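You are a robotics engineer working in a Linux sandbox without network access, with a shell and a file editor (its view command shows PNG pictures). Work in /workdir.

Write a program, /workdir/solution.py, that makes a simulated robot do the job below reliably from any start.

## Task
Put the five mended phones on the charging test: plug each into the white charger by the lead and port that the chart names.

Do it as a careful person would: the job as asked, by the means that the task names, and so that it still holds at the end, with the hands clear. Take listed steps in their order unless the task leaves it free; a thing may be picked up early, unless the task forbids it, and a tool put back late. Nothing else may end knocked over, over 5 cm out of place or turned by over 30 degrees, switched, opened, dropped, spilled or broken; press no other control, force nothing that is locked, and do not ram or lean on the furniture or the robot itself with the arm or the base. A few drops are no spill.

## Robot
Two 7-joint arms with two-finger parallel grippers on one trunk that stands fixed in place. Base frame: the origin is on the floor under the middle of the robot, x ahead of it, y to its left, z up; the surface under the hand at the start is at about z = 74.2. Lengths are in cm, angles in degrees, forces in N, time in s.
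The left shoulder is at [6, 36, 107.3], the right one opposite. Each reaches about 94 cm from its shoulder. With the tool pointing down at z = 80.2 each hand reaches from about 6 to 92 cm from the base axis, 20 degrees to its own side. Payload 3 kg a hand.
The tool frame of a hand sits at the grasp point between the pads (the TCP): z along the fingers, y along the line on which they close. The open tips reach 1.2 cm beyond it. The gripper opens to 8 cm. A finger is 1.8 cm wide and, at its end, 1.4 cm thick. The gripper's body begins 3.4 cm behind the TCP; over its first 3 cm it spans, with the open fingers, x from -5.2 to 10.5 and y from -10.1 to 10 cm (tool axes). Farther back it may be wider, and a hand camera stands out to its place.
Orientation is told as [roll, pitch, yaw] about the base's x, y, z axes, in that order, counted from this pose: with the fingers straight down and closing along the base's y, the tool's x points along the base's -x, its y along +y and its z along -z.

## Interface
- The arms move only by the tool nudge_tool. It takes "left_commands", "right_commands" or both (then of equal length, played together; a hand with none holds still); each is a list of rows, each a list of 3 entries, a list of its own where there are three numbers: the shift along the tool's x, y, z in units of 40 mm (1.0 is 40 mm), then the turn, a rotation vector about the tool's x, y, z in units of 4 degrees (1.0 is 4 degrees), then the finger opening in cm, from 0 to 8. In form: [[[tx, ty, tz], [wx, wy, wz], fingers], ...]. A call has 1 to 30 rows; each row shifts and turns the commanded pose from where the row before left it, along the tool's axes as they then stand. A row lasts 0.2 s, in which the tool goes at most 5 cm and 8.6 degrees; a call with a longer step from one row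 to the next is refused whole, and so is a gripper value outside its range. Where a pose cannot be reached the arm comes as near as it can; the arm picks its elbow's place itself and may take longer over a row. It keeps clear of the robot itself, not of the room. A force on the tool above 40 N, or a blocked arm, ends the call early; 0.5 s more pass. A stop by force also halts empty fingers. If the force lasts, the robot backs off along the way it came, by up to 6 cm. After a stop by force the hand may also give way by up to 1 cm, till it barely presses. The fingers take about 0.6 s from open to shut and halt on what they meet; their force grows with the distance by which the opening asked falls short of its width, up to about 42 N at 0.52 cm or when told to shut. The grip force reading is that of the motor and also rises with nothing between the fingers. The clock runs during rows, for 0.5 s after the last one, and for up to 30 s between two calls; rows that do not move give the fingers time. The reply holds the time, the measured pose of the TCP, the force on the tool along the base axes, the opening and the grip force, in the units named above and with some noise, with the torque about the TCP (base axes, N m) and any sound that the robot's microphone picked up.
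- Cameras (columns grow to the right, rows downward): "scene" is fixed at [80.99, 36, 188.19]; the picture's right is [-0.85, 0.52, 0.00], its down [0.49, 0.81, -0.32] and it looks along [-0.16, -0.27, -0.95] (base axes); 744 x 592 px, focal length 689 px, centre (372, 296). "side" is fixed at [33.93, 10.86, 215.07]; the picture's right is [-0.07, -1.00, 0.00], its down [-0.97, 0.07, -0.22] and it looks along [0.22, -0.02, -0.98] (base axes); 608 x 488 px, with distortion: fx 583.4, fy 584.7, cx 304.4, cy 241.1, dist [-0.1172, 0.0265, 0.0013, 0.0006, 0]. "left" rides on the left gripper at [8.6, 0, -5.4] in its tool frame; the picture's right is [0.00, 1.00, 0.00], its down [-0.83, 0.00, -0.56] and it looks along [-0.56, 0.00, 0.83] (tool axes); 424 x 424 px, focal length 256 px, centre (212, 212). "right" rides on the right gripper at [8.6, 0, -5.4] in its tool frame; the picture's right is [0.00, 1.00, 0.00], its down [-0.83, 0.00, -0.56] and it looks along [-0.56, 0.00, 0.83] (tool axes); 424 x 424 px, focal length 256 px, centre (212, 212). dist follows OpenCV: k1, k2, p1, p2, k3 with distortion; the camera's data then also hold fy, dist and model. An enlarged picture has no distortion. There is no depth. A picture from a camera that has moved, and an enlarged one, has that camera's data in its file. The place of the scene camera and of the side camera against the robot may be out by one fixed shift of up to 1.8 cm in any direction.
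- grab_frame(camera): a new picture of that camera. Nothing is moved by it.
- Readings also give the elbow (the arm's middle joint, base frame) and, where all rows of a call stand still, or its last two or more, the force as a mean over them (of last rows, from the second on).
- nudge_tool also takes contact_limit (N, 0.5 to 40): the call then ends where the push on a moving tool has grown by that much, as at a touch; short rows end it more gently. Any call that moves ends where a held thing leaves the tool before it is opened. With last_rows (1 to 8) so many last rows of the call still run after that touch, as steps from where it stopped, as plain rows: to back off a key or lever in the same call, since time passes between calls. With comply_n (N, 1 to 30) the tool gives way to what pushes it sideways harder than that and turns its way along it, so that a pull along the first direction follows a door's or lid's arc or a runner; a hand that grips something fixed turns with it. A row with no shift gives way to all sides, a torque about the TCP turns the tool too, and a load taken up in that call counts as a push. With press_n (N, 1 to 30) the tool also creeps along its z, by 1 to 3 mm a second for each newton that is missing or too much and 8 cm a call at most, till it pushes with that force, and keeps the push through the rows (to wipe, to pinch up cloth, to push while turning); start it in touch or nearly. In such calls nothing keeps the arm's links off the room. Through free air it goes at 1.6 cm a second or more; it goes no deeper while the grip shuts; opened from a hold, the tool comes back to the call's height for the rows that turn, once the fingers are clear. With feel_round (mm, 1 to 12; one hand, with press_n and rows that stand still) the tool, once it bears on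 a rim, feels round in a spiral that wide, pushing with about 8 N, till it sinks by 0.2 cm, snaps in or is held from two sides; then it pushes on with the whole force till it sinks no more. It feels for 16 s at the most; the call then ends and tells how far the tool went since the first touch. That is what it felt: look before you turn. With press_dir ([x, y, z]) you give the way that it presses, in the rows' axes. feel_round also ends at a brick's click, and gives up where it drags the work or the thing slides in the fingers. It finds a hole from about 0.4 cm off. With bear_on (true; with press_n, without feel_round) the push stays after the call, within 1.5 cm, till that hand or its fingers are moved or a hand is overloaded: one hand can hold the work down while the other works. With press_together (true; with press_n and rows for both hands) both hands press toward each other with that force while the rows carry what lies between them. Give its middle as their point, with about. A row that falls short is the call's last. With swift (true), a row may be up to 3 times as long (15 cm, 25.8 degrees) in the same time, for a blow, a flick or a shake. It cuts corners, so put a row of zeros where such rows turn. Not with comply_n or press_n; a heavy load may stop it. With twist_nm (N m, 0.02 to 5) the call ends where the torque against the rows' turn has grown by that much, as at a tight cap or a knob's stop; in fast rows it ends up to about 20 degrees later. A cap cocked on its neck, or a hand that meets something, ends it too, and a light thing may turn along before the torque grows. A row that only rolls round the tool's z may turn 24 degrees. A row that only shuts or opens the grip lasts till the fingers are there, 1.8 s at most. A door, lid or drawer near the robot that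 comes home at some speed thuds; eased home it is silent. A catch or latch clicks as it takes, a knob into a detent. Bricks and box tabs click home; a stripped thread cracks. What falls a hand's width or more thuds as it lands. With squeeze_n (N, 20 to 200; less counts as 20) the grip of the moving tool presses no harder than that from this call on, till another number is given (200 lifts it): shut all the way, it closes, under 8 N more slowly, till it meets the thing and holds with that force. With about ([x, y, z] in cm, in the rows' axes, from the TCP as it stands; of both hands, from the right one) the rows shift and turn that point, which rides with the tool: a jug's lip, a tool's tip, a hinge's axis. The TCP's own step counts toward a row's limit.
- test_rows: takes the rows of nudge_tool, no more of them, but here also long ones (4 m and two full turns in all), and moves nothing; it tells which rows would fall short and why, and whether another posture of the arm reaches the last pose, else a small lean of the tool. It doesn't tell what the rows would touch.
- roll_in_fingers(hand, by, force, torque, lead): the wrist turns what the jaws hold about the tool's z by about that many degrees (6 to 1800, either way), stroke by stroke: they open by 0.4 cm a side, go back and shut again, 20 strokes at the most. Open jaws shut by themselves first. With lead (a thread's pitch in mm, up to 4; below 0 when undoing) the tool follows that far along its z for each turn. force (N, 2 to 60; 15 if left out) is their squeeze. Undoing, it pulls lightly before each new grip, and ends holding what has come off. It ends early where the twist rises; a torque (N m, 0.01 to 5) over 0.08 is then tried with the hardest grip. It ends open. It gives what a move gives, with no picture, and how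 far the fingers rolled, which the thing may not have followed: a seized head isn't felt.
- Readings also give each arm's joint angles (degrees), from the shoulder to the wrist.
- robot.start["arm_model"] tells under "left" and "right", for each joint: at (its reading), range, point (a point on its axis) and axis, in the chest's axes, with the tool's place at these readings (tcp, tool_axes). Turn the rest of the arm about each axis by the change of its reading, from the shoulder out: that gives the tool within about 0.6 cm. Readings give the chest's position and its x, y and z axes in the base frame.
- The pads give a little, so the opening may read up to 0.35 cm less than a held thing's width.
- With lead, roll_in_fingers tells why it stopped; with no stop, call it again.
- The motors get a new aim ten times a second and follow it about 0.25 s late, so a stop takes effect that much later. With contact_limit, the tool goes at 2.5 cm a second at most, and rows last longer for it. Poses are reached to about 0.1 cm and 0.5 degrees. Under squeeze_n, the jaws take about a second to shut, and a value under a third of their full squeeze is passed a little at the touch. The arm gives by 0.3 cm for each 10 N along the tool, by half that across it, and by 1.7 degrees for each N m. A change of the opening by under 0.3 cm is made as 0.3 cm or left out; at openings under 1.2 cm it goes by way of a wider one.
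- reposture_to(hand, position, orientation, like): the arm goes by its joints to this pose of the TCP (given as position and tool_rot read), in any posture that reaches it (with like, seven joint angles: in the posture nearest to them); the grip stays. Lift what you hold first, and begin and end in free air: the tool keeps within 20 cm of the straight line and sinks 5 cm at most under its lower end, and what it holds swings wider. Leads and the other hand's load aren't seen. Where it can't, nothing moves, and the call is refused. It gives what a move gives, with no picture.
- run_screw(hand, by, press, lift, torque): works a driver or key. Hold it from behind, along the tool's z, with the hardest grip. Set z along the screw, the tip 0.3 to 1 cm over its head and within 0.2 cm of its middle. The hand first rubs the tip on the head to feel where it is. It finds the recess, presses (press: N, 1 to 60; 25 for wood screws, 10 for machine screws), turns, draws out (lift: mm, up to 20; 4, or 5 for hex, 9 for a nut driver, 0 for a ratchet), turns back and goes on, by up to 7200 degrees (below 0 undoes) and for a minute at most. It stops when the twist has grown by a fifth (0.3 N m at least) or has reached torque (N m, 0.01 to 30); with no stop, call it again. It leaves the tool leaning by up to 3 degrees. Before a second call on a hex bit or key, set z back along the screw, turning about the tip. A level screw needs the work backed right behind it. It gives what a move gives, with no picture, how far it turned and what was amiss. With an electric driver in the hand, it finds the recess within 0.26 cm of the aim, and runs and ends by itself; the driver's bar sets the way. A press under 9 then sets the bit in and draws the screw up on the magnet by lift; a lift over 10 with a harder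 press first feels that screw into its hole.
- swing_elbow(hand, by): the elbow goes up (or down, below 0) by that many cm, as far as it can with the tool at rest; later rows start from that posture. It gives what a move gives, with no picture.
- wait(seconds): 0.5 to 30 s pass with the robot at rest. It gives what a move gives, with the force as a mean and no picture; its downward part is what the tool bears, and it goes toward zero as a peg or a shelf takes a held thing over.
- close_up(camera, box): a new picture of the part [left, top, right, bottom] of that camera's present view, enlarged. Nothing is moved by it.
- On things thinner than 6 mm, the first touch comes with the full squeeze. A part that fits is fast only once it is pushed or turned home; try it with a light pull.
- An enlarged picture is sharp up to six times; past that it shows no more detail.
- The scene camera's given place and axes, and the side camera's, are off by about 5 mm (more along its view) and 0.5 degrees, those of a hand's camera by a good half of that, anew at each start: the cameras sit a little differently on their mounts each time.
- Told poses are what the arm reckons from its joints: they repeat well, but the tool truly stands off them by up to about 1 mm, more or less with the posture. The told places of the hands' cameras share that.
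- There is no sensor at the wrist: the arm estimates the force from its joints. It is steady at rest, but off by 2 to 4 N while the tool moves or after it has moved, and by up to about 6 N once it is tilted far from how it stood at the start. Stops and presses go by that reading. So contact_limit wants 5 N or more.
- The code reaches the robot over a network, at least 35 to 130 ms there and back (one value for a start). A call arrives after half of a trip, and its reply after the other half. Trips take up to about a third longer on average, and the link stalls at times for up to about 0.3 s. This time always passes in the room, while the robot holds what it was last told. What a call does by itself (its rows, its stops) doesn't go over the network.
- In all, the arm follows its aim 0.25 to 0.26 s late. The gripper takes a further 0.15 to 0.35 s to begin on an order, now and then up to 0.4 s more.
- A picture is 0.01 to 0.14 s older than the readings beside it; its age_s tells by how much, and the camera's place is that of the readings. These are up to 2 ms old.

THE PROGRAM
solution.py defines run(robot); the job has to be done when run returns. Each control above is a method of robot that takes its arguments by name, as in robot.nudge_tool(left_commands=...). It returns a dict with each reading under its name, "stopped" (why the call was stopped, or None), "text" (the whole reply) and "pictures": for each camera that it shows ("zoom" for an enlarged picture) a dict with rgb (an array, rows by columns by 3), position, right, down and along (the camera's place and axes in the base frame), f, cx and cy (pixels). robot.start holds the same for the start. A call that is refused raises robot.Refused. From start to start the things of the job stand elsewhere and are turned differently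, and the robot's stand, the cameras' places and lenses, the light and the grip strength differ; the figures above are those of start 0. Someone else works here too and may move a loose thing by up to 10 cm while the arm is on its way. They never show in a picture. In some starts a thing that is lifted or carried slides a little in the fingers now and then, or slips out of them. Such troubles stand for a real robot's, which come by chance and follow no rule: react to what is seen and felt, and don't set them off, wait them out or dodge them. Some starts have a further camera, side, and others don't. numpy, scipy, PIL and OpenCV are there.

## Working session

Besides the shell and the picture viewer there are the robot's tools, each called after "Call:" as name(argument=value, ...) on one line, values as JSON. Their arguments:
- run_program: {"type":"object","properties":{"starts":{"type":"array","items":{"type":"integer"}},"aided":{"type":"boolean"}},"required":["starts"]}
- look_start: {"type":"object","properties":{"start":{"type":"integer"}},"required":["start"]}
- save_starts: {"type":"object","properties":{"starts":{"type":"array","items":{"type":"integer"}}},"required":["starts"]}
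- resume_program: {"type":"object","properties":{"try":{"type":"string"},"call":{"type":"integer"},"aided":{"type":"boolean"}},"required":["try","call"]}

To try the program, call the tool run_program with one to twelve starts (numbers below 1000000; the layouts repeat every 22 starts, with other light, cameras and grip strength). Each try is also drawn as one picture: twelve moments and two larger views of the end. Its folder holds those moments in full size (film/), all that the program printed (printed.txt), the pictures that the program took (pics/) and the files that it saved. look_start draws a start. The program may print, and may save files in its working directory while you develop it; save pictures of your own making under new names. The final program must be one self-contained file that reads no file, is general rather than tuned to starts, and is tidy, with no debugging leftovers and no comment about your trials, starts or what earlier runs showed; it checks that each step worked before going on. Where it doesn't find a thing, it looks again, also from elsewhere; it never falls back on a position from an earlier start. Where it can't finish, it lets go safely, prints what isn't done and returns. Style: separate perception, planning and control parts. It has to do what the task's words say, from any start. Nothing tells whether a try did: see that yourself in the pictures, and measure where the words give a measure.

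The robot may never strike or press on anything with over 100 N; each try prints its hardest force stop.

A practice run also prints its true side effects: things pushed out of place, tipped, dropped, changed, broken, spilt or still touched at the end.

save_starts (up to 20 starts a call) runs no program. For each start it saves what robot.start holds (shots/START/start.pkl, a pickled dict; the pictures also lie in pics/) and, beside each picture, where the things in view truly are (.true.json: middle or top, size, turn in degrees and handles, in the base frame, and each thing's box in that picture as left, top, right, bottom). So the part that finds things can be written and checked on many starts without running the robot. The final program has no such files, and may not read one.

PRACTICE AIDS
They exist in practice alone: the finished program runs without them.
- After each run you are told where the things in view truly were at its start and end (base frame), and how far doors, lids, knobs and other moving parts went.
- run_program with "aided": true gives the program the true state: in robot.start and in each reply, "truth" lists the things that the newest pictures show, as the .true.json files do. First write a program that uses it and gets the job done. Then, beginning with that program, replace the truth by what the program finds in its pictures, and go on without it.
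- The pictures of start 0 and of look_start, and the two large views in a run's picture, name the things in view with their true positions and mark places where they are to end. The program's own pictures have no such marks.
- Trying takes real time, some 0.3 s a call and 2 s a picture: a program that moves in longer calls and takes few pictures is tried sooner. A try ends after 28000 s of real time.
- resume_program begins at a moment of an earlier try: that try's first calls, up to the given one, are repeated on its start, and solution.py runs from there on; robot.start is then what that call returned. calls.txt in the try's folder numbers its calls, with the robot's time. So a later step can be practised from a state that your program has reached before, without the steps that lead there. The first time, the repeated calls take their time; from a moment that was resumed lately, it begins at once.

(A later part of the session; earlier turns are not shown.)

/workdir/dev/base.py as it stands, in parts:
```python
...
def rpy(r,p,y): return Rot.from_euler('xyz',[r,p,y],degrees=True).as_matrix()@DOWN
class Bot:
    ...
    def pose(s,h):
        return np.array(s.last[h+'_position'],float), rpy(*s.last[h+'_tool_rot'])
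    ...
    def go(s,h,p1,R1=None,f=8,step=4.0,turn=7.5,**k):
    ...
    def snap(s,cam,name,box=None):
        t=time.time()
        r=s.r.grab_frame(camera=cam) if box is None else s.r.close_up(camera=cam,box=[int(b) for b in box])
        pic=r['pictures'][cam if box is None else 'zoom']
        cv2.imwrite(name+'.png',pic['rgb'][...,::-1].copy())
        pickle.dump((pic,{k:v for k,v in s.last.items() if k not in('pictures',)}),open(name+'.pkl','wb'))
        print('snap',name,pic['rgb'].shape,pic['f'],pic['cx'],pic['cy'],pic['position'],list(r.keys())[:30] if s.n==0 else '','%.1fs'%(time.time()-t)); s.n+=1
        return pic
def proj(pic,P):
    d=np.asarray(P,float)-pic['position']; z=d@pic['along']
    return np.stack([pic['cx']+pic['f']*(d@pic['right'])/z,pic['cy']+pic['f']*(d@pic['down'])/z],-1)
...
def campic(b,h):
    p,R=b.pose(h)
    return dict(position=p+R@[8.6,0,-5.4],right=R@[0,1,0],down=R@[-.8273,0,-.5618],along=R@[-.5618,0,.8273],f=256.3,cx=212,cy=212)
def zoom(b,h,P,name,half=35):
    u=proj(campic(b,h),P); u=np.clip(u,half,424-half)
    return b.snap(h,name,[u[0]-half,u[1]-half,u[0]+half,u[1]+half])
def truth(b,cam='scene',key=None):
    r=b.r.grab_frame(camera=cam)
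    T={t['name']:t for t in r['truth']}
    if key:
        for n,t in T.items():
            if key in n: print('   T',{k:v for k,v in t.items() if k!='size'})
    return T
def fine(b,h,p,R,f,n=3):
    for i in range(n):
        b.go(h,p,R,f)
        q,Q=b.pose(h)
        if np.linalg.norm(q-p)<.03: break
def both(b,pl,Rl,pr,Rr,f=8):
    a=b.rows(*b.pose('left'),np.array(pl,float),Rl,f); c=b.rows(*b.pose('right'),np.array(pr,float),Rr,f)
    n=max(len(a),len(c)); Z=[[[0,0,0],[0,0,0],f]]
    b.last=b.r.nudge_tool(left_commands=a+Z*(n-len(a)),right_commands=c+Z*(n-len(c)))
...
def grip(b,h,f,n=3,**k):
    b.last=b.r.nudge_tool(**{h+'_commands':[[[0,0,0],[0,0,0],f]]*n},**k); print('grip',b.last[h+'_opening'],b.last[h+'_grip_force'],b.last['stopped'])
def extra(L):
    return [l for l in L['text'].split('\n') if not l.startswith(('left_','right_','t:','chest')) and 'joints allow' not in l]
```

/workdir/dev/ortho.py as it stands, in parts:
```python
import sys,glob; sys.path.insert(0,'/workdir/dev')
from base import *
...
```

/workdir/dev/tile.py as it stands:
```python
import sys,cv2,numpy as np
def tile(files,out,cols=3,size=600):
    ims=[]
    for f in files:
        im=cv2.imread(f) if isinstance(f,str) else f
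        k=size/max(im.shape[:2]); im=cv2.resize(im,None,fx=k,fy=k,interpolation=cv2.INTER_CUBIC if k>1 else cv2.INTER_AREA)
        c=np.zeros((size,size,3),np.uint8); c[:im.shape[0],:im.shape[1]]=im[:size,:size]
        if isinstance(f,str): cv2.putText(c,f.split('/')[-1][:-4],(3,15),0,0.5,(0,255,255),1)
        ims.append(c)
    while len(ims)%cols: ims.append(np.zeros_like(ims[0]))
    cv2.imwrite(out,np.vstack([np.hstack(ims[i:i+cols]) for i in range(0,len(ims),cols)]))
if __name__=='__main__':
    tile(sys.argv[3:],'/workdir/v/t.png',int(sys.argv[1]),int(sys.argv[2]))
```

Call:
run_program(starts=[0], aided=true)

```text
start 0: the program ran to its end; ended at 39 s after 45 calls; force stops 0; side effects: ct yellow lead a is still touched; picture: runs/009_start0/film.png
truly, at the start (base frame, cm): green lead middle [62.8, 32.6, 74.4]; large green plug middle [57.3, 23.7, 74.6], turned 160.0 degrees; oval green plug middle [61.4, 22.2, 74.5], turned 160.0 degrees; red lead middle [52.2, 26.8, 74.3]; large red plug middle [47.1, 17.6, 74.4], turned 164.0 degrees; small red plug middle [51.4, 16.4, 74.3], turned 163.0 degrees; yellow lead middle [63.4, -1.0, 74.4]; large yellow plug middle [60.8, 9.1, 74.6], turned 2.0 degrees; oval yellow plug middle [65.2, 9.2, 74.5], turned 2.0 degrees; white lead middle [59.3, -20.2, 74.4]; large white plug middle [56.7, -10.0, 74.6], turned 1.0 degrees; small white plug middle [61.1, -10.0, 74.5], turned 1.0 degrees; blue lead middle [56.1, -15.0, 74.5]; large blue plug middle [55.2, -4.7, 74.6], turned -7.0 degrees; oval blue plug middle [59.6, -5.1, 74.5], turned -7.0 degrees; mended phone middle [82.5, -6.2, 80.0], turned -90.0 degrees
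truly, at the end (base frame, cm): green lead middle [62.8, 32.6, 74.4]; large green plug middle [57.3, 23.7, 74.6], turned 160.0 degrees; oval green plug middle [61.4, 22.2, 74.5], turned 160.0 degrees; red lead middle [52.2, 26.8, 74.3]; large red plug middle [47.1, 17.6, 74.4], turned 164.0 degrees; small red plug middle [51.5, 16.4, 74.3], turned 164.0 degrees; yellow lead middle [56.9, 14.9, 74.8]; large yellow plug middle [68.3, 16.1, 76.4], turned -90.0 degrees; oval yellow plug middle [65.5, 10.4, 74.5], turned -95.0 degrees; white lead middle [59.3, -20.2, 74.4]; large white plug middle [56.7, -10.0, 74.6], turned 1.0 degrees; small white plug middle [61.1, -10.0, 74.5], turned 1.0 degrees; blue lead middle [56.1, -15.0, 74.5]; large blue plug middle [55.2, -4.7, 74.6], turned -7.0 degrees; oval blue plug middle [59.6, -5.1, 74.5], turned -7.0 degrees; mended phone middle [82.2, 16.6, 80.0], turned -90.0 degrees
.2], 'corners': [[65.3, 7.7, 76.1], [60.8, 6.8, 92.8], [60.4, -4.9, 84.5], [62.3, -5.0, 82.4]], 'top_z': 92.8}
   T {'name': 'large yellow plug', 'centre': [60.8, 9.2, 93.0], 'yaw': 2.0, 'tilt': 94, 'foot_top_z': [92.5, 93.5]}
   T {'name': 'oval yellow plug', 'centre': [65.5, 9.6, 75.1], 'yaw': -30.0, 'tilt': 63, 'foot_top_z': [73.9, 76.3]}
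   T {'name': 'yellow lead', 'centre': [62.3, 0.4, 84.2], 'corners': [[65.3, 7.7, 76.1], [60.8, 6.8, 92.8], [60.4, -4.9, 84.5], [62.3, -5.0, 82.4]], 'top_z': 92.8}
   T {'name': 'large yellow plug', 'centre': [60.8, 9.2, 93.0], 'yaw': 2.0, 'tilt': 94, 'foot_top_z': [92.5, 93.5]}
   T {'name': 'oval yellow plug', 'centre': [65.5, 9.6, 75.1], 'yaw': -30.0, 'tilt': 64, 'foot_top_z': [73.9, 76.3]}
go left [60 16 88] -> [59.91, 15.95, 88.06] [0.0, -15.2, 0.4] F [-0.9, 0.6, -0.1] open 1.48 41.6 None t 33.8 [] 2.3s
snap s0 (592, 744, 3) 1164.8 366.9 246.9 [ 80.99  36.   188.19]  1.1s
go left [64.  16.1 77.4] -> [63.91, 16.06, 77.4] [0.0, -15.1, 0.0] F [-0.1, -0.7, -0.6] open 1.48 42.0 None t 35.2 [] 1.0s
snap a3 (424, 424, 3) 256.3 212.0 212.0 [54.23 16.2  80.35]  0.6s
snap a3z (424, 424, 3) 1086.8 212.0 -216.2 [54.24 16.25 80.33]  0.6s
   T {'name': 'yellow lead', 'centre': [54.6, 14.1, 74.8], 'corners': [[62.5, 16.1, 76.1], [48.5, 16.3, 74.6], [48.1, 13.2, 74.2], [62.4, 11.0, 74.6]], 'top_z': 76.1}
   T {'name': 'large yellow plug', 'centre': [64.9, 16.1, 76.3], 'yaw': -90.0, 'tilt': 94, 'foot_top_z': [75.7, 76.8]}
   T {'name': 'oval yellow plug', 'centre': [64.6, 10.8, 74.6], 'yaw': -95.0, 'tilt': 90, 'foot_top_z': [74.2, 75.0]}
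go left [67.3 16.1 77.4] -> [67.35, 16.11, 77.36] [0.0, -15.0, -0.1] F [-0.1, -0.2, -0.4] open 1.48 41.7 None t 36.5 [] 0.8s
go left [67.3 16.1 77.4] -> [67.33, 16.13, 77.34] [0.0, -15.0, -0.1] F [0.0, -0.1, -1.1] open 1.48 41.8 None t 37.4 [] 0.5s
go left [67.3 16.1 77.4] -> [67.33, 16.1, 77.46] [0.0, -15.0, -0.1] F [0.7, 0.0, -0.9] open 1.48 42.2 None t 38.2 [] 0.5s
snap a4 (424, 424, 3) 256.3 212.0 212.0 [57.6  16.17 80.45]  0.6s
snap a4z (424, 424, 3) 1086.8 212.0 -186.6 [57.59 16.18 80.45]  0.5s
   T {'name': 'yellow lead', 'centre': [56.9, 14.9, 74.8], 'corners': [[65.9, 16.1, 76.2], [51.3, 18.1, 74.6], [50.6, 15.0, 74.4], [63.3, 10.6, 74.6]], 'top_z': 76.2}
   T {'name': 'large yellow plug', 'centre': [68.3, 16.1, 76.4], 'yaw': -90.0, 'tilt': 94, 'foot_top_z': [75.9, 76.9]}
   T {'name': 'oval yellow plug', 'centre': [65.5, 10.4, 74.5], 'yaw': -95.0, 'tilt': 90, 'foot_top_z': [74.2, 74.9]}
```

```bash
cd /workdir/runs/009_start0; grep -E 'go left|plug' printed.txt | cut -c1-150 | uniq | head -30; cat > /workdir/dev/show.py <<'E'
import sys; sys.path.insert(0,'/workdir/dev')
from tile import *
d,cols,size=sys.argv[1],int(sys.argv[2]),int(sys.argv[3])
ims=[]
for f in sys.argv[4:]:
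    im=cv2.imread(f'{d}/{f}' if f.endswith('.png') else f'{d}/{f}.png')
    if im.shape[0]==im.shape[1]: im=im[::-1,::-1].copy()
    cv2.putText(im,f,(3,15),0,0.5,(0,255,255),1); ims.append(im)
tile(ims,'/workdir/v/t.png',cols,size)
E
python3 /workdir/dev/show.py . 4 450 fleft2.4 fleft5.5 fright2.4 a2 s0 a3z a4 a4z
```

```text
go left [60.8  8.2 82. ] -> [60.88, 8.29, 81.94] [0.3, -14.8, 92.4] F [-2.0, 1.3, -0.2] open 3.15 0.1 None t 14.2 [] 1.1s
go left [60.8  8.2 75.7] -> [60.88, 8.27, 75.81] [-0.2, -15.0, 92.0] F [-0.8, 0.7, -0.7] open 3.15 0.1 None t 15.3 [] 0.3s
go left [60.8  8.2 75.7] -> [60.77, 8.18, 75.66] [-0.1, -15.0, 92.0] F [-0.6, 0.1, -2.5] open 3.15 0.0 None t 16.1 [] 0.3s
go left [60.8  8.2 75.7] -> [60.77, 8.16, 75.66] [-0.2, -15.0, 92.0] F [-0.6, 0.1, -2.5] open 3.15 0.0 None t 16.9 [] 0.5s
go left [60.8  8.2 80. ] -> [60.79, 8.23, 80.03] [0.1, -15.1, 91.9] F [-0.9, 0.2, -2.0] open 1.48 41.6 None t 20.1 [] 0.9s
   T {'name': 'large yellow plug', 'centre': [60.8, 9.2, 79.0], 'yaw': 2.0, 'tilt': 90, 'foot_top_z': [78.5, 79.4]}
   T {'name': 'oval yellow plug', 'centre': [65.3, 9.2, 74.6], 'yaw': 2.0, 'tilt': 90, 'foot_top_z': [74.2, 74.9]}
   T {'name': 'large yellow plug', 'centre': [60.8, 9.2, 79.0], 'yaw': 2.0, 'tilt': 90, 'foot_top_z': [78.5, 79.4]}
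   T {'name': 'oval yellow plug', 'centre': [65.3, 9.2, 74.6], 'yaw': 2.0, 'tilt': 90, 'foot_top_z': [74.2, 74.9]}
go left [60.8  8.2 84. ] -> [60.84, 8.23, 83.98] [0.2, -15.2, 91.9] F [-2.3, -0.9, -2.5] open 1.48 41.8 None t 22.9 [] 0.6s
   T {'name': 'large yellow plug', 'centre': [60.8, 9.1, 83.0], 'yaw': 2.0, 'tilt': 90, 'foot_top_z': [82.5, 83.4]}
   T {'name': 'oval yellow plug', 'centre': [65.4, 9.3, 74.7], 'yaw': -2.0, 'tilt': 90, 'foot_top_z': [74.1, 75.3]}
   T {'name': 'large yellow plug', 'centre': [60.8, 9.1, 83.0], 'yaw': 2.0, 'tilt': 90, 'foot_top_z': [82.5, 83.4]}
   T {'name': 'oval yellow plug', 'centre': [65.4, 9.3, 74.7], 'yaw': -2.0, 'tilt': 90, 'foot_top_z': [74.1, 75.3]}
go left [60.8  8.2 88. ] -> [60.76, 8.19, 87.91] [0.2, -15.1, 91.9] F [-0.7, 0.3, 0.9] open 1.48 42.3 None t 25.7 [] 0.6s
   T {'name': 'large yellow plug', 'centre': [60.7, 9.1, 86.9], 'yaw': 2.0, 'tilt': 94, 'foot_top_z': [86.4, 87.4]}
   T {'name': 'oval yellow plug', 'centre': [65.4, 9.4, 74.9], 'yaw': -10.0, 'tilt': 79, 'foot_top_z': [74.0, 75.7]}
   T {'name': 'large yellow plug', 'centre': [60.7, 9.1, 86.9], 'yaw': 2.0, 'tilt': 94, 'foot_top_z': [86.4, 87.4]}
   T {'name': 'oval yellow plug', 'centre': [65.4, 9.4, 74.9], 'yaw': -10.0, 'tilt': 79, 'foot_top_z': [74.0, 75.7]}
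go left [60.8  8.2 94. ] -> [60.8, 8.27, 94.07] [0.0, -14.9, 91.9] F [-2.5, 0.4, -1.4] open 1.48 41.9 None t 28.7 [] 0.8s
   T {'name': 'large yellow plug', 'centre': [60.8, 9.2, 93.0], 'yaw': 2.0, 'tilt': 94, 'foot_top_z': [92.5, 93.5]}
   T {'name': 'oval yellow plug', 'centre': [65.5, 9.6, 75.1], 'yaw': -30.0, 'tilt': 63, 'foot_top_z': [73.9, 76.3]}
   T {'name': 'large yellow plug', 'centre': [60.8, 9.2, 93.0], 'yaw': 2.0, 'tilt': 94, 'foot_top_z': [92.5, 93.5]}
   T {'name': 'oval yellow plug', 'centre': [65.5, 9.6, 75.1], 'yaw': -30.0, 'tilt': 64, 'foot_top_z': [73.9, 76.3]}
go left [60 16 88] -> [59.91, 15.95, 88.06] [0.0, -15.2, 0.4] F [-0.9, 0.6, -0.1] open 1.48 41.6 None t 33.8 [] 2.3s
go left [64.  16.1 77.4] -> [63.91, 16.06, 77.4] [0.0, -15.1, 0.0] F [-0.1, -0.7, -0.6] open 1.48 42.0 None t 35.2 [] 1.0s
   T {'name': 'large yellow plug', 'centre': [64.9, 16.1, 76.3], 'yaw': -90.0, 'tilt': 94, 'foot_top_z': [75.7, 76.8]}
   T {'name': 'oval yellow plug', 'centre': [64.6, 10.8, 74.6], 'yaw': -95.0, 'tilt': 90, 'foot_top_z': [74.2, 75.0]}
go left [67.3 16.1 77.4] -> [67.35, 16.11, 77.36] [0.0, -15.0, -0.1] F [-0.1, -0.2, -0.4] open 1.48 41.7 None t 36.5 [] 0.8s
go left [67.3 16.1 77.4] -> [67.33, 16.13, 77.34] [0.0, -15.0, -0.1] F [0.0, -0.1, -1.1] open 1.48 41.8 None t 37.4 [] 0.5s
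```

View /workdir/v/t.png

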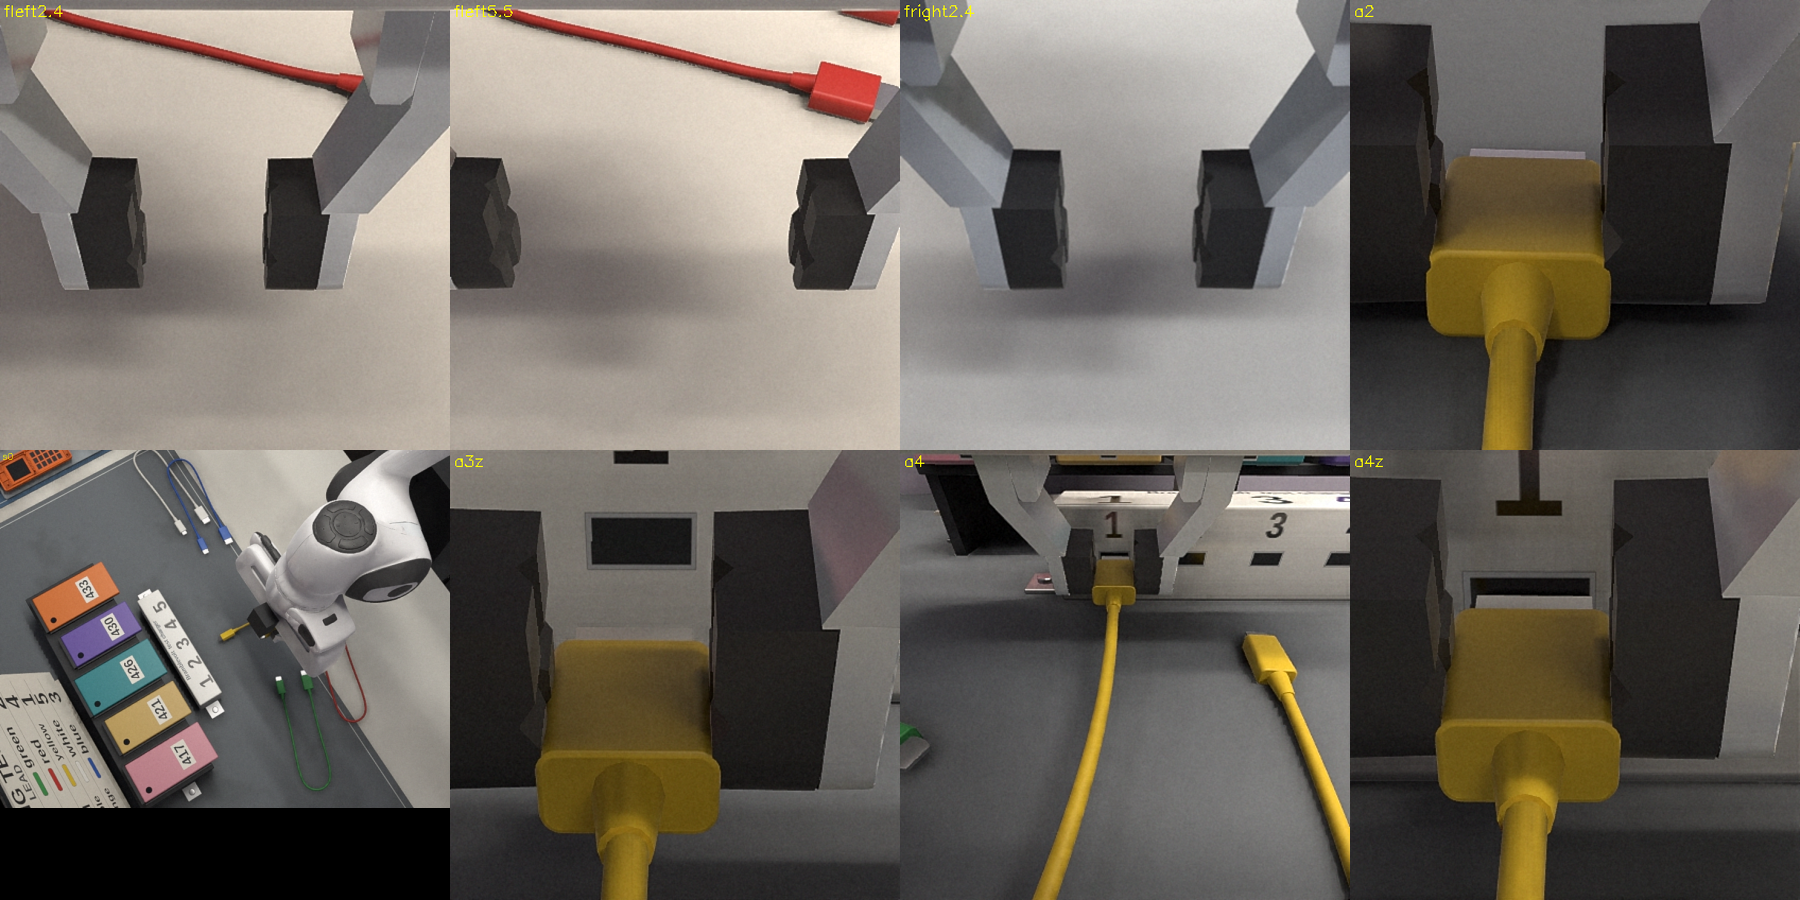

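```bash
cd /workdir; tail -3 runs/009_start0/calls.txt; cat >> dev/base.py <<'E'
def rel(b,h,v,f,n=1,rot=None,**k):
    p,R=b.pose(h)
    w=[0,0,0] if rot is None else (R.T@np.array(rot)/4/n).tolist()
    b.last=L=b.r.nudge_tool(**{h+'_commands':[[(R.T@np.array(v)/4/n).tolist(),w,f]]*n},**k)
    print('rel',v,L[h+'_position'],L[h+'_tool_rot'],'F',L[h+'_force'],L[h+'_opening'],[e[:150] for e in extra(L)])
E
cat dev/base.py > solution.py; cat >> solution.py <<'E'
def run(robot):
    b=Bot(robot); h='left'
    b.last=robot.wait(seconds=.5)
    for i in range(14):
        rel(b,h,[.15,0,0],0)
        if i%3==2: zoom(b,h,[69.5,16.1,76.3],'b%02d'%i,50)
        if b.last[h+'_force'][0]<-22: break
    zoom(b,h,[69.5,16.1,76.3],'b99',50)
    truth(b,h,'yellow plug')
    for i in range(8):
        rel(b,h,[-.15,0,0],0)
    truth(b,h,'yellow plug')
E
```

```text
43 38.4 s grab_frame
44 38.5 s close_up
45 38.7 s grab_frame
```

Call:
resume_program(try="runs/009_start0", call=45, aided=true)

```text
start 0: the program ran to its end; ended at 59 s after 30 calls; force stops 0; side effects: ct yellow lead a is still touched; picture: runs/010_start0/film.png
truly, at the start (base frame, cm): green lead middle [62.8, 32.6, 74.4]; large green plug middle [57.3, 23.7, 74.6], turned 160.0 degrees; oval green plug middle [61.4, 22.2, 74.5], turned 160.0 degrees; red lead middle [52.2, 26.8, 74.3]; large red plug middle [47.1, 17.6, 74.4], turned 164.0 degrees; small red plug middle [51.4, 16.4, 74.3], turned 163.0 degrees; yellow lead middle [63.4, -1.0, 74.4]; large yellow plug middle [60.8, 9.1, 74.6], turned 2.0 degrees; oval yellow plug middle [65.2, 9.2, 74.5], turned 2.0 degrees; white lead middle [59.3, -20.2, 74.4]; large white plug middle [56.7, -10.0, 74.6], turned 1.0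 degrees; small white plug middle [61.1, -10.0, 74.5], turned 1.0 degrees; blue lead middle [56.1, -15.0, 74.5]; large blue plug middle [55.2, -4.7, 74.6], turned -7.0 degrees; oval blue plug middle [59.6, -5.1, 74.5], turned -7.0 degrees; mended phone middle [82.5, -6.2, 80.0], turned -90.0 degrees
truly, at the end (base frame, cm): green lead middle [62.8, 32.6, 74.4]; large green plug middle [57.3, 23.7, 74.6], turned 160.0 degrees; oval green plug middle [61.4, 22.2, 74.5], turned 160.0 degrees; red lead middle [52.2, 26.8, 74.3]; large red plug middle [47.1, 17.6, 74.4], turned 164.0 degrees; small red plug middle [52.0, 16.3, 74.3], turned 169.0 degrees; yellow lead middle [58.3, 15.3, 74.9]; large yellow plug middle [69.5, 16.2, 76.3], turned -90.0 degrees; oval yellow plug middle [66.6, 9.7, 74.5], turned -103.0 degrees; white lead middle [59.3, -20.2, 74.4]; large white plug middle [56.7, -10.0, 74.6], turned 1.0 degrees; small white plug middle [61.1, -10.0, 74.5], turned 1.0 degrees; blue lead middle [56.1, -15.0, 74.5]; large blue plug middle [55.2, -4.7, 74.6], turned -7.0 degrees; oval blue plug middle [59.6, -5.1, 74.5], turned -7.0 degrees; mended phone middle [82.2, 16.6, 80.0], turned -90.0 degrees
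 [58.05 16.17 80.43] ['stopped', 'text', '4.24 times; it has an f, cx and cy of its own', 'truth', 'pictures'] 0.5s
rel [0.15, 0, 0] [67.88, 16.11, 77.36] [0.0, -14.9, -0.1] F [-2.1, 0.3, -1.8] 1.48 []
rel [0.15, 0, 0] [67.93, 16.09, 77.36] [0.0, -15.0, 0.0] F [-3.5, 1.4, -1.2] 1.48 []
rel [0.15, 0, 0] [68.03, 16.13, 77.37] [0.1, -14.7, 0.0] F [-6.5, 1.2, 0.3] 1.48 []
snap b05 (424, 424, 3) 1086.8 216.2 -199.3 [58.33 16.18 80.46]  0.7s
rel [0.15, 0, 0] [68.14, 16.15, 77.38] [0.2, -14.6, 0.0] F [-9.3, 3.3, 0.9] 1.48 []
rel [0.15, 0, 0] [68.15, 16.16, 77.38] [0.2, -14.5, 0.0] F [-10.6, 3.3, 1.0] 1.48 []
rel [0.15, 0, 0] [68.28, 16.17, 77.38] [0.2, -14.5, 0.1] F [-11.8, 3.8, 2.2] 1.48 []
snap b08 (424, 424, 3) 1086.8 220.5 -190.8 [58.56 16.22 80.51]  0.5s
rel [0.15, 0, 0] [68.33, 16.17, 77.38] [0.2, -14.4, 0.0] F [-15.4, 4.2, 2.4] 1.48 []
rel [0.15, 0, 0] [68.42, 16.18, 77.39] [0.2, -14.3, 0.0] F [-19.2, 3.9, 3.6] 1.48 []
rel [0.15, 0, 0] [68.78, 16.16, 77.39] [0.2, -14.3, 0.0] F [-14.1, 1.9, 1.0] 1.48 ['heard: snap']
snap b11 (424, 424, 3) 1086.8 220.5 -169.6 [59.09 16.21 80.56]  0.7s
rel [0.15, 0, 0] [68.78, 16.17, 77.39] [0.2, -14.3, 0.0] F [-16.5, 1.1, 2.0] 1.48 []
rel [0.15, 0, 0] [68.79, 16.16, 77.4] [0.2, -14.1, 0.0] F [-22.5, 2.0, 3.8] 1.48 []
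snap b99 (424, 424, 3) 1086.8 220.5 -169.6 [59.12 16.21 80.58]  0.5s
   T {'name': 'large yellow plug', 'centre': [69.8, 16.2, 76.3], 'yaw': -90.0, 'tilt': 93, 'foot_top_z': [75.9, 76.8]}
   T {'name': 'oval yellow plug', 'centre': [66.6, 9.7, 74.5], 'yaw': -102.0, 'tilt': 90, 'foot_top_z': [74.2, 74.9]}
rel [-0.15, 0, 0] [68.79, 16.16, 77.4] [0.2, -14.2, 0.0] F [-18.8, 2.2, 2.7] 1.48 []
rel [-0.15, 0, 0] [68.79, 16.17, 77.39] [0.2, -14.4, 0.0] F [-12.5, 1.2, 0.8] 1.48 []
rel [-0.15, 0, 0] [68.79, 16.16, 77.39] [0.2, -14.5, 0.0] F [-8.5, 1.2, -0.4] 1.48 []
rel [-0.15, 0, 0] [68.78, 16.16, 77.38] [0.1, -14.7, 0.1] F [-4.6, 1.2, -1.4] 1.48 []
rel [-0.15, 0, 0] [68.77, 16.17, 77.38] [0.1, -14.9, 0.0] F [0.7, -0.3, -2.1] 1.48 []
rel [-0.15, 0, 0] [68.76, 16.17, 77.37] [0.0, -15.0, 0.0] F [5.1, -0.5, -3.3] 1.48 []
rel [-0.15, 0, 0] [68.71, 16.17, 77.37] [0.0, -15.1, 0.1] F [8.8, -0.2, -3.7] 1.48 []
rel [-0.15, 0, 0] [68.54, 16.18, 77.37] [0.0, -15.1, 0.0] F [10.0, -0.8, -2.3] 1.48 []
   T {'name': 'large yellow plug', 'centre': [69.5, 16.2, 76.3], 'yaw': -90.0, 'tilt': 94, 'foot_top_z': [75.8, 76.8]}
   T {'name': 'oval yellow plug', 'centre': [66.6, 9.7, 74.5], 'yaw': -103.0, 'tilt': 90, 'foot_top_z': [74.2, 74.9]}
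```

```bash
cd /workdir
cat dev/base.py > solution.py; cat >> solution.py <<'E'
def run(robot):
    b=Bot(robot); h='left'
    b.last=robot.wait(seconds=.5)
    rel(b,h,[2.5,0,0],0,n=20,contact_limit=26)
    rel(b,h,[-.8,0,0],0,n=2)
    grip(b,h,2.3)
    rel(b,h,[0,0,5],2.3,n=2)
    b.go(h,[64,12,84],rpy(0,-15,0),2.8)
    T=truth(b,h,'yellow plug'); t=T['oval yellow plug']; a=t['yaw']+90
    d=np.array([np.cos(np.radians(a)),np.sin(np.radians(a)),0])
    p=np.array(t['centre'])-d*.95; p[2]=75.66; R=rpy(0,-15,a)
    b.go(h,p+[0,0,3],R,2.8); fine(b,h,p,R,2.8,2); grip(b,h,0)
    zoom(b,h,t['centre'],'a0',50)
    b.go(h,p+[0,0,6],R,0)
    R=rpy(0,-15,0)
    b.go(h,[70,9,81.15],R,0); b.snap(h,'a1'); zoom(b,h,[71.5,9,80],'a1z',50); truth(b,h,'yellow plug')
    fine(b,h,[73.5,9,81.15],R,0); b.snap(h,'a2'); zoom(b,h,[75,9,80],'a2z',50); truth(b,h,'yellow plug')
    for i in range(16):
        rel(b,h,[.15,0,0],0)
        if i%4==2: zoom(b,h,[75.5,9,80],'b%02d'%i,50)
        if b.last[h+'_force'][0]<-22: break
    zoom(b,h,[75.5,9,80],'b99',50)
    truth(b,h,'o')
E
```

```text
(no output)
```

Call:
resume_program(try="runs/009_start0", call=45, aided=true)

```text
start 0: the program ran to its end; ended at 70 s after 39 calls; force stops 0; side effects: ct yellow lead b is still touched; picture: runs/011_start0/film.png
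truly, at the start (base frame, cm): green lead middle [62.8, 32.6, 74.4]; large green plug middle [57.3, 23.7, 74.6], turned 160.0 degrees; oval green plug middle [61.4, 22.2, 74.5], turned 160.0 degrees; red lead middle [52.2, 26.8, 74.3]; large red plug middle [47.1, 17.6, 74.4], turned 164.0 degrees; small red plug middle [51.4, 16.4, 74.3], turned 163.0 degrees; yellow lead middle [63.4, -1.0, 74.4]; large yellow plug middle [60.8, 9.1, 74.6], turned 2.0 degrees; oval yellow plug middle [65.2, 9.2, 74.5], turned 2.0 degrees; white lead middle [59.3, -20.2, 74.4]; large white plug middle [56.7, -10.0, 74.6], turned 1.0 degrees; small white plug middle [61.1, -10.0, 74.5], turned 1.0 degrees; blue lead middle [56.1, -15.0, 74.5]; large blue plug middle [55.2, -4.7, 74.6], turned -7.0 degrees; oval blue plug middle [59.6, -5.1, 74.5], turned -7.0 degrees; mended phone middle [82.5, -6.2, 80.0], turned -90.0 degrees
truly, at the end (base frame, cm): green lead middle [62.8, 32.6, 74.4]; large green plug middle [57.3, 23.7, 74.6], turned 160.0 degrees; oval green plug middle [61.4, 22.2, 74.5], turned 160.0 degrees; red lead middle [52.2, 26.8, 74.3]; large red plug middle [47.1, 17.6, 74.4], turned 164.0 degrees; small red plug middle [51.6, 16.4, 74.3], turned 164.0 degrees; yellow lead middle [63.4, 9.8, 76.4]; large yellow plug middle [69.4, 16.2, 76.3], turned -90.0 degrees; oval yellow plug middle [75.5, 9.0, 80.0], turned -90.0 degrees; white lead middle [59.3, -20.2, 74.4]; large white plug middle [56.7, -10.0, 74.6], turned 1.0 degrees; small white plug middle [61.1, -10.0, 74.5], turned 1.0 degrees; blue lead middle [56.1, -15.0, 74.5]; large blue plug middle [55.2, -4.7, 74.6], turned -7.0 degrees; oval blue plug middle [59.6, -5.1, 74.5], turned -7.0 degrees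; mended phone middle [82.7, 9.0, 80.0], turned -90.0 degrees
06 42.6 None t 57.5 [] 0.5s
go left [73.5   9.   81.15] -> [73.54, 9.0, 81.17] [-0.1, -15.0, -0.1] F [0.5, 0.6, 0.2] open 1.06 41.4 None t 58.5 [] 0.8s
go left [73.5   9.   81.15] -> [73.56, 9.0, 81.16] [-0.1, -15.0, -0.1] F [0.9, 0.2, 0.8] open 1.06 41.7 None t 59.4 [] 0.5s
snap a2 (424, 424, 3) 256.3 212.0 212.0 [63.82  9.1  84.2 ]  0.5s
snap a2z (424, 424, 3) 1086.8 212.0 -190.8 [63.82  9.1  84.2 ]  0.3s
   T {'name': 'large yellow plug', 'centre': [69.4, 16.2, 76.3], 'yaw': -90.0, 'tilt': 94, 'foot_top_z': [75.8, 76.8]}
   T {'name': 'oval yellow plug', 'centre': [74.6, 9.0, 80.1], 'yaw': -90.0, 'tilt': 90, 'foot_top_z': [79.7, 80.4]}
rel [0.15, 0, 0] [73.67, 9.07, 81.15] [-0.1, -15.0, -0.1] F [-2.1, -0.1, 1.7] 1.06 []
rel [0.15, 0, 0] [73.76, 9.03, 81.14] [-0.1, -14.9, -0.1] F [-3.3, -0.3, 0.3] 1.06 []
rel [0.15, 0, 0] [73.85, 9.03, 81.14] [-0.1, -14.9, 0.0] F [-5.6, 1.1, 0.8] 1.06 []
snap b02 (424, 424, 3) 1086.8 216.2 -199.3 [64.15  9.1  84.21]  0.4s
rel [0.15, 0, 0] [73.9, 9.03, 81.14] [-0.1, -14.8, -0.1] F [-8.2, 0.3, 1.2] 1.06 []
rel [0.15, 0, 0] [73.98, 9.0, 81.15] [-0.1, -14.8, -0.1] F [-10.2, 1.1, 1.3] 1.06 []
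rel [0.15, 0, 0] [74.08, 8.99, 81.17] [0.0, -14.6, -0.1] F [-14.5, 1.1, 0.8] 1.06 []
rel [0.15, 0, 0] [74.12, 8.99, 81.17] [0.0, -14.5, -0.1] F [-15.9, 1.2, 1.2] 1.06 []
snap b06 (424, 424, 3) 1086.8 212.0 -186.6 [64.43  9.05 84.27]  0.5s
rel [0.15, 0, 0] [74.45, 8.99, 81.16] [-0.1, -14.7, -0.1] F [-11.2, 0.1, 0.8] 1.06 ['heard: snap']
rel [0.15, 0, 0] [74.46, 8.98, 81.17] [0.0, -14.5, -0.1] F [-16.6, 1.5, 2.1] 1.06 []
rel [0.15, 0, 0] [74.47, 8.98, 81.17] [0.0, -14.4, -0.1] F [-20.6, 1.9, 3.0] 1.06 []
rel [0.15, 0, 0] [74.48, 8.96, 81.14] [0.1, -14.3, -0.1] F [-23.5, 3.1, 3.2] 1.06 []
snap b10 (424, 424, 3) 1086.8 212.0 -178.1 [64.79  9.04 84.28]  0.4s
snap b99 (424, 424, 3) 1086.8 212.0 -178.1 [64.79  9.04 84.28]  0.3s
   T {'name': 'yellow lead', 'centre': [63.4, 9.8, 76.4], 'corners': [[73.2, 9.0, 80.0], [66.9, 16.2, 76.1], [58.8, 11.0, 74.6], [59.0, 5.7, 74.8]], 'top_z': 80.0}
   T {'name': 'large yellow plug', 'centre': [69.4, 16.2, 76.3], 'yaw': -90.0, 'tilt': 94, 'foot_top_z': [75.8, 76.8]}
   T {'name': 'oval yellow plug', 'centre': [75.5, 9.0, 80.0], 'yaw': -90.0, 'tilt': 90, 'foot_top_z': [79.7, 80.4]}
   T {'name': 'oval blue plug', 'centre': [59.6, -5.1, 74.5], 'yaw': -7.0, 'tilt': 90, 'foot_top_z': [74.2, 74.9]}
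   T {'name': 'mended phone', 'centre': [82.5, -6.2, 80.0], 'yaw': -90.0, 'tilt': 0, 'foot_top_z': [79.6, 80.5]}
```

```bash
cd /workdir/runs/011_start0; head -5 printed.txt | cut -c1-330; python3 /workdir/dev/show.py . 4 400 a0 a1 a1z a2 a2z b02 b06 b99
```

```text
rel [2.5, 0, 0] [68.8, 16.17, 77.38] [0.1, -14.0, 0.0] F [-4.2, 2.1, -1.0] 1.48 ['heard: snap', "stopped in row 20 (left hand): the force on the tool changed by as much as was asked; the commanded pose now lies on the row's line, as far along as t"]
rel [-0.8, 0, 0] [68.42, 16.22, 77.33] [-0.1, -14.8, 0.2] F [11.0, -0.2, -7.0] 1.48 []
grip 2.28 0.1 None
rel [0, 0, 5] [68.03, 16.09, 82.43] [-0.1, -14.7, 0.1] F [-1.0, 1.1, -2.3] 2.28 []
go left [64 12 84] -> [63.95, 11.96, 83.99] [0.2, -15.0, 0.0] F [-1.6, 0.4, -0.9] open 2.77 0.0 None t 49.6 [] 0.3s
```

View /workdir/v/t.png

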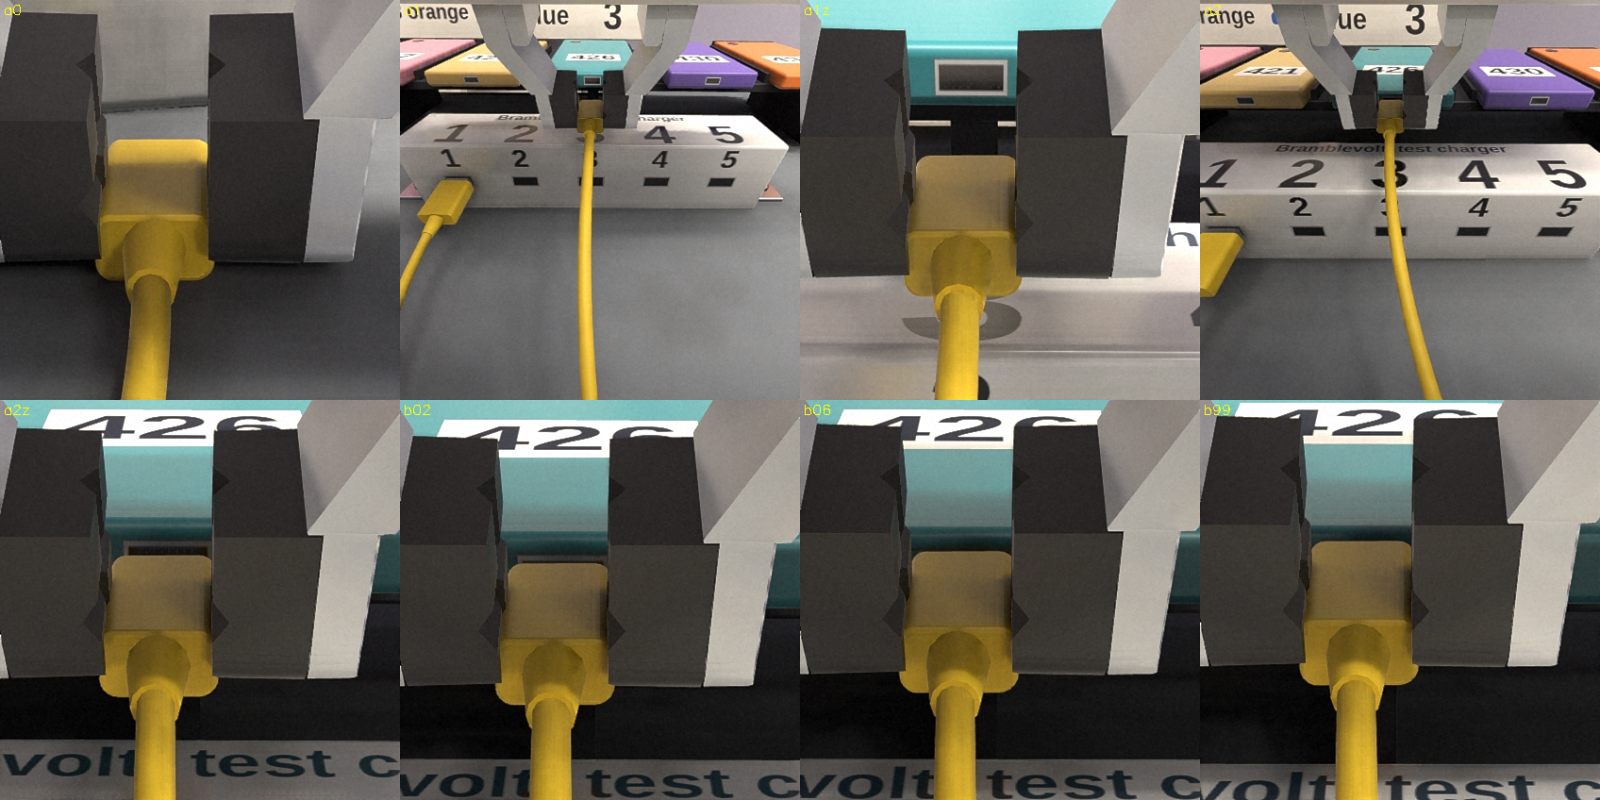

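```bash
cd /workdir
cat > dev/aided.py <<'E'
import os
CH={'green':(2,0,'oval'),'red':(4,1,'small'),'yellow':(1,2,'oval'),'white':(5,3,'small'),'blue':(3,4,'oval')}
LAND={'blue':-6,'white':-11.3,'yellow':3.4,'red':3.2,'green':11.5}
SIDE={'blue':-1,'white':-1,'yellow':-1,'red':1,'green':1}
HOME={'left':[35,34,105],'right':[35,-36,105]}
def margin(h,p,R):
    S=np.array([6,36 if h=='left' else -36,107.3]); q=np.array(p)-20.7*R[:,2]; d=q-S; a=d@R[:,2]
    return 71.9-np.hypot(a,np.linalg.norm(d-a*R[:,2])-8.8)
class A:
    def __init__(s,robot): s.b=Bot(robot); s.r=robot; s.act=None; s.k=0; s.T={}
    def upd(s,cam):
        for t in s.r.grab_frame(camera=cam)['truth']: s.T[t['name']]=t
    def shot(s,h,tag,P=None,half=50):
        s.k+=1; n='%03d_%s'%(s.k,tag)
        if P is None: r=s.r.grab_frame(camera=h); pic=r['pictures'][h]
        else:
            u=np.clip(proj(campic(s.b,h),P),half,424-half)
            r=s.r.close_up(camera=h,box=[int(u[0])-half,int(u[1])-half,int(u[0])+half,int(u[1])+half]); pic=r['pictures']['zoom']
        for t in r['truth']: s.T[t['name']]=t
        cv2.imwrite(n+'.png',pic['rgb'][...,::-1].copy())
        pickle.dump((pic,dict({k:v for k,v in s.b.last.items() if k!='pictures'},truth=r['truth'],hand=h)),open(n+'.pkl','wb'))
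    def use(s,h):
        if s.act and s.act!=h:
            p,R=s.b.pose(s.act); s.b.go(s.act,[p[0]-3,p[1],98],R); s.b.go(s.act,HOME[s.act],rpy(0,0,0))
        s.act=h
    def grasp_pose(s,name):
        t=s.T[name]; a=t['yaw']+90; d=np.array([np.cos(np.radians(a)),np.sin(np.radians(a)),0])
        big='large' in name
        p=np.array(t['centre'])-d*(.75 if big else .7); p[2]=t['centre'][2]+(1.05 if big else 1.13)
        return p,rpy(0,-15,a),d
    def pick(s,name,goal,goalR):
        b=s.b; p,R,d=s.grasp_pose(name)
        h=max(('left','right'),key=lambda h:min(margin(h,p,R),margin(h,goal,goalR))+(2 if h==s.act else 0))
        s.use(h); f=2.5 if 'large' in name else 2.1
        q,Q=b.pose(h)
        if q[2]<88: b.go(h,[q[0],q[1],88],Q,f)
        b.go(h,p+[0,0,14]+d*3,R@Rot.from_euler('y',15,degrees=True).as_matrix(),8); s.shot(h,'top'); s.shot(h,'topz_'+name.replace(' ','_'),s.T[name]['centre'],50)
        p,R,d=s.grasp_pose(name)
        b.go(h,p+[0,0,5],R,f); s.shot(h,'hov_'+name.replace(' ','_'),s.T[name]['centre'],50)
        print('PICK',name,s.T[name])
        p,R,d=s.grasp_pose(name)
        b.go(h,p+[0,0,1.5],R,f); b.go(h,p,R,f,step=.5,contact_limit=10); grip(b,h,0)
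        s.shot(h,'grip_'+name.replace(' ','_'),s.T[name]['centre'],50)
        return h
    def insert(s,h,name,port,metal,ln):
        b=s.b; R=rpy(0,-15,0)
        for k in range(4):
            s.shot(h,'held_'+name.replace(' ','_'),b.pose(h)[0]+[0.3,0,-.5],50)
            t=s.T[name]; p,Q=b.pose(h); print('HELD',t)
            R=rpy(0,-15+t['tilt']-90+(b.last[h+'_tool_rot'][1]+15),0)
            off=R@Q.T@(np.array(t['centre'])-p)
            g=np.array(port)-[ln/2+.25,0,0]-off
            fine(b,h,g,R,0,2); s.shot(h,'pre_'+name.replace(' ','_'),np.array(port)-[1.5,0,0],50)
            rel(b,h,[metal+.25+1.1,0,0],0,n=14,contact_limit=25)
            if 'snap' in b.last['text']: break
            rel(b,h,[-1.5,0,0],0,n=2)
        s.shot(h,'in_'+name.replace(' ','_'),np.array(port)-[1.5,0,0],50)
        f=2.2 if 'large' in name else 1.9
        grip(b,h,f); rel(b,h,[-.5,0,7],f,n=4); s.shot(h,'after_'+name.replace(' ','_'),port,60); print('IN',s.T[name])
    def plug(s,c,cx,cy):
        b=s.b; k,ph,kind=CH[c]; R=rpy(0,-15,0)
        port=np.array([cx-5.7,cy+(3-k)*3.6,76.3]); big=f'large {c} plug'; sm=f'{kind} {c} plug'
        h=s.pick(big,port+[-1.5,0,1],R); p,Q=b.pose(h)
        b.go(h,p+[0,0,25],Q,0,step=2.5); s.upd('scene'); print('HANG',s.T[sm])
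        land=np.array([port[0]-6.5,cy+LAND[c]-4.4*SIDE[c],100.6])
        b.go(h,land,R,0,step=2,turn=5); b.last=s.r.wait(seconds=1); s.upd('scene'); s.upd('side'); print('HANG',s.T[sm])
        b.go(h,land-[0,0,14],R,0,step=2); s.upd('scene'); s.upd('side'); print('LAND',s.T[sm])
        b.go(h,port+[-5.5,0,5],R,0,step=2); b.go(h,port+[-5.5,0,1.05],R,0,step=2); s.shot(h,'stage')
        s.insert(h,big,port,.9,3.3)
        b.go(h,port+[-3,LAND[c]-(3-k)*3.6,16],rpy(0,0,0),8); s.shot(h,'wide')
        pp=np.array([cx,cy+(2-ph)*7.6,80.03])
        h=s.pick(sm,pp+[-1.5,0,1],R); p,Q=b.pose(h)
        b.go(h,[p[0],p[1],83],Q,0,step=2); b.go(h,pp+[-6,0,2.5],R,0,step=2); b.go(h,pp+[-4.5,0,1.1],R,0,step=2); s.shot(h,'stage')
        s.insert(h,sm,pp,.7,2.8)
        b.go(h,[cx-10,cy,100],rpy(0,0,0),8); s.shot(h,'wide')
    def park(s,c,spot,yaw):
        b=s.b; R=rpy(0,-15,yaw); h=s.pick(f'large {c} plug',list(spot)+[75.7],R); p,Q=b.pose(h)
        b.go(h,p+[0,0,4],Q,0); b.go(h,list(spot)+[80],R,0,step=2,turn=5); b.go(h,list(spot)+[75.7],R,0,step=2); grip(b,h,2.4); rel(b,h,[0,0,6],2.4,n=2)
def run(robot):
    a=A(robot); b=a.b
    both(b,[50,20,104],rpy(0,0,0),[50,-16,104],rpy(0,0,0))
    for c in ('scene','side','left','right'): a.upd(c)
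    both(b,HOME['left'],rpy(0,0,0),HOME['right'],rpy(0,0,0))
    cx,cy=71.2,-1
    a.park('yellow',[43,-6],90)
    for c in ('blue','white','yellow','red','green'): a.plug(c,cx,cy)
E
cat dev/base.py dev/aided.py > solution.py
```

```text
(no output)
```

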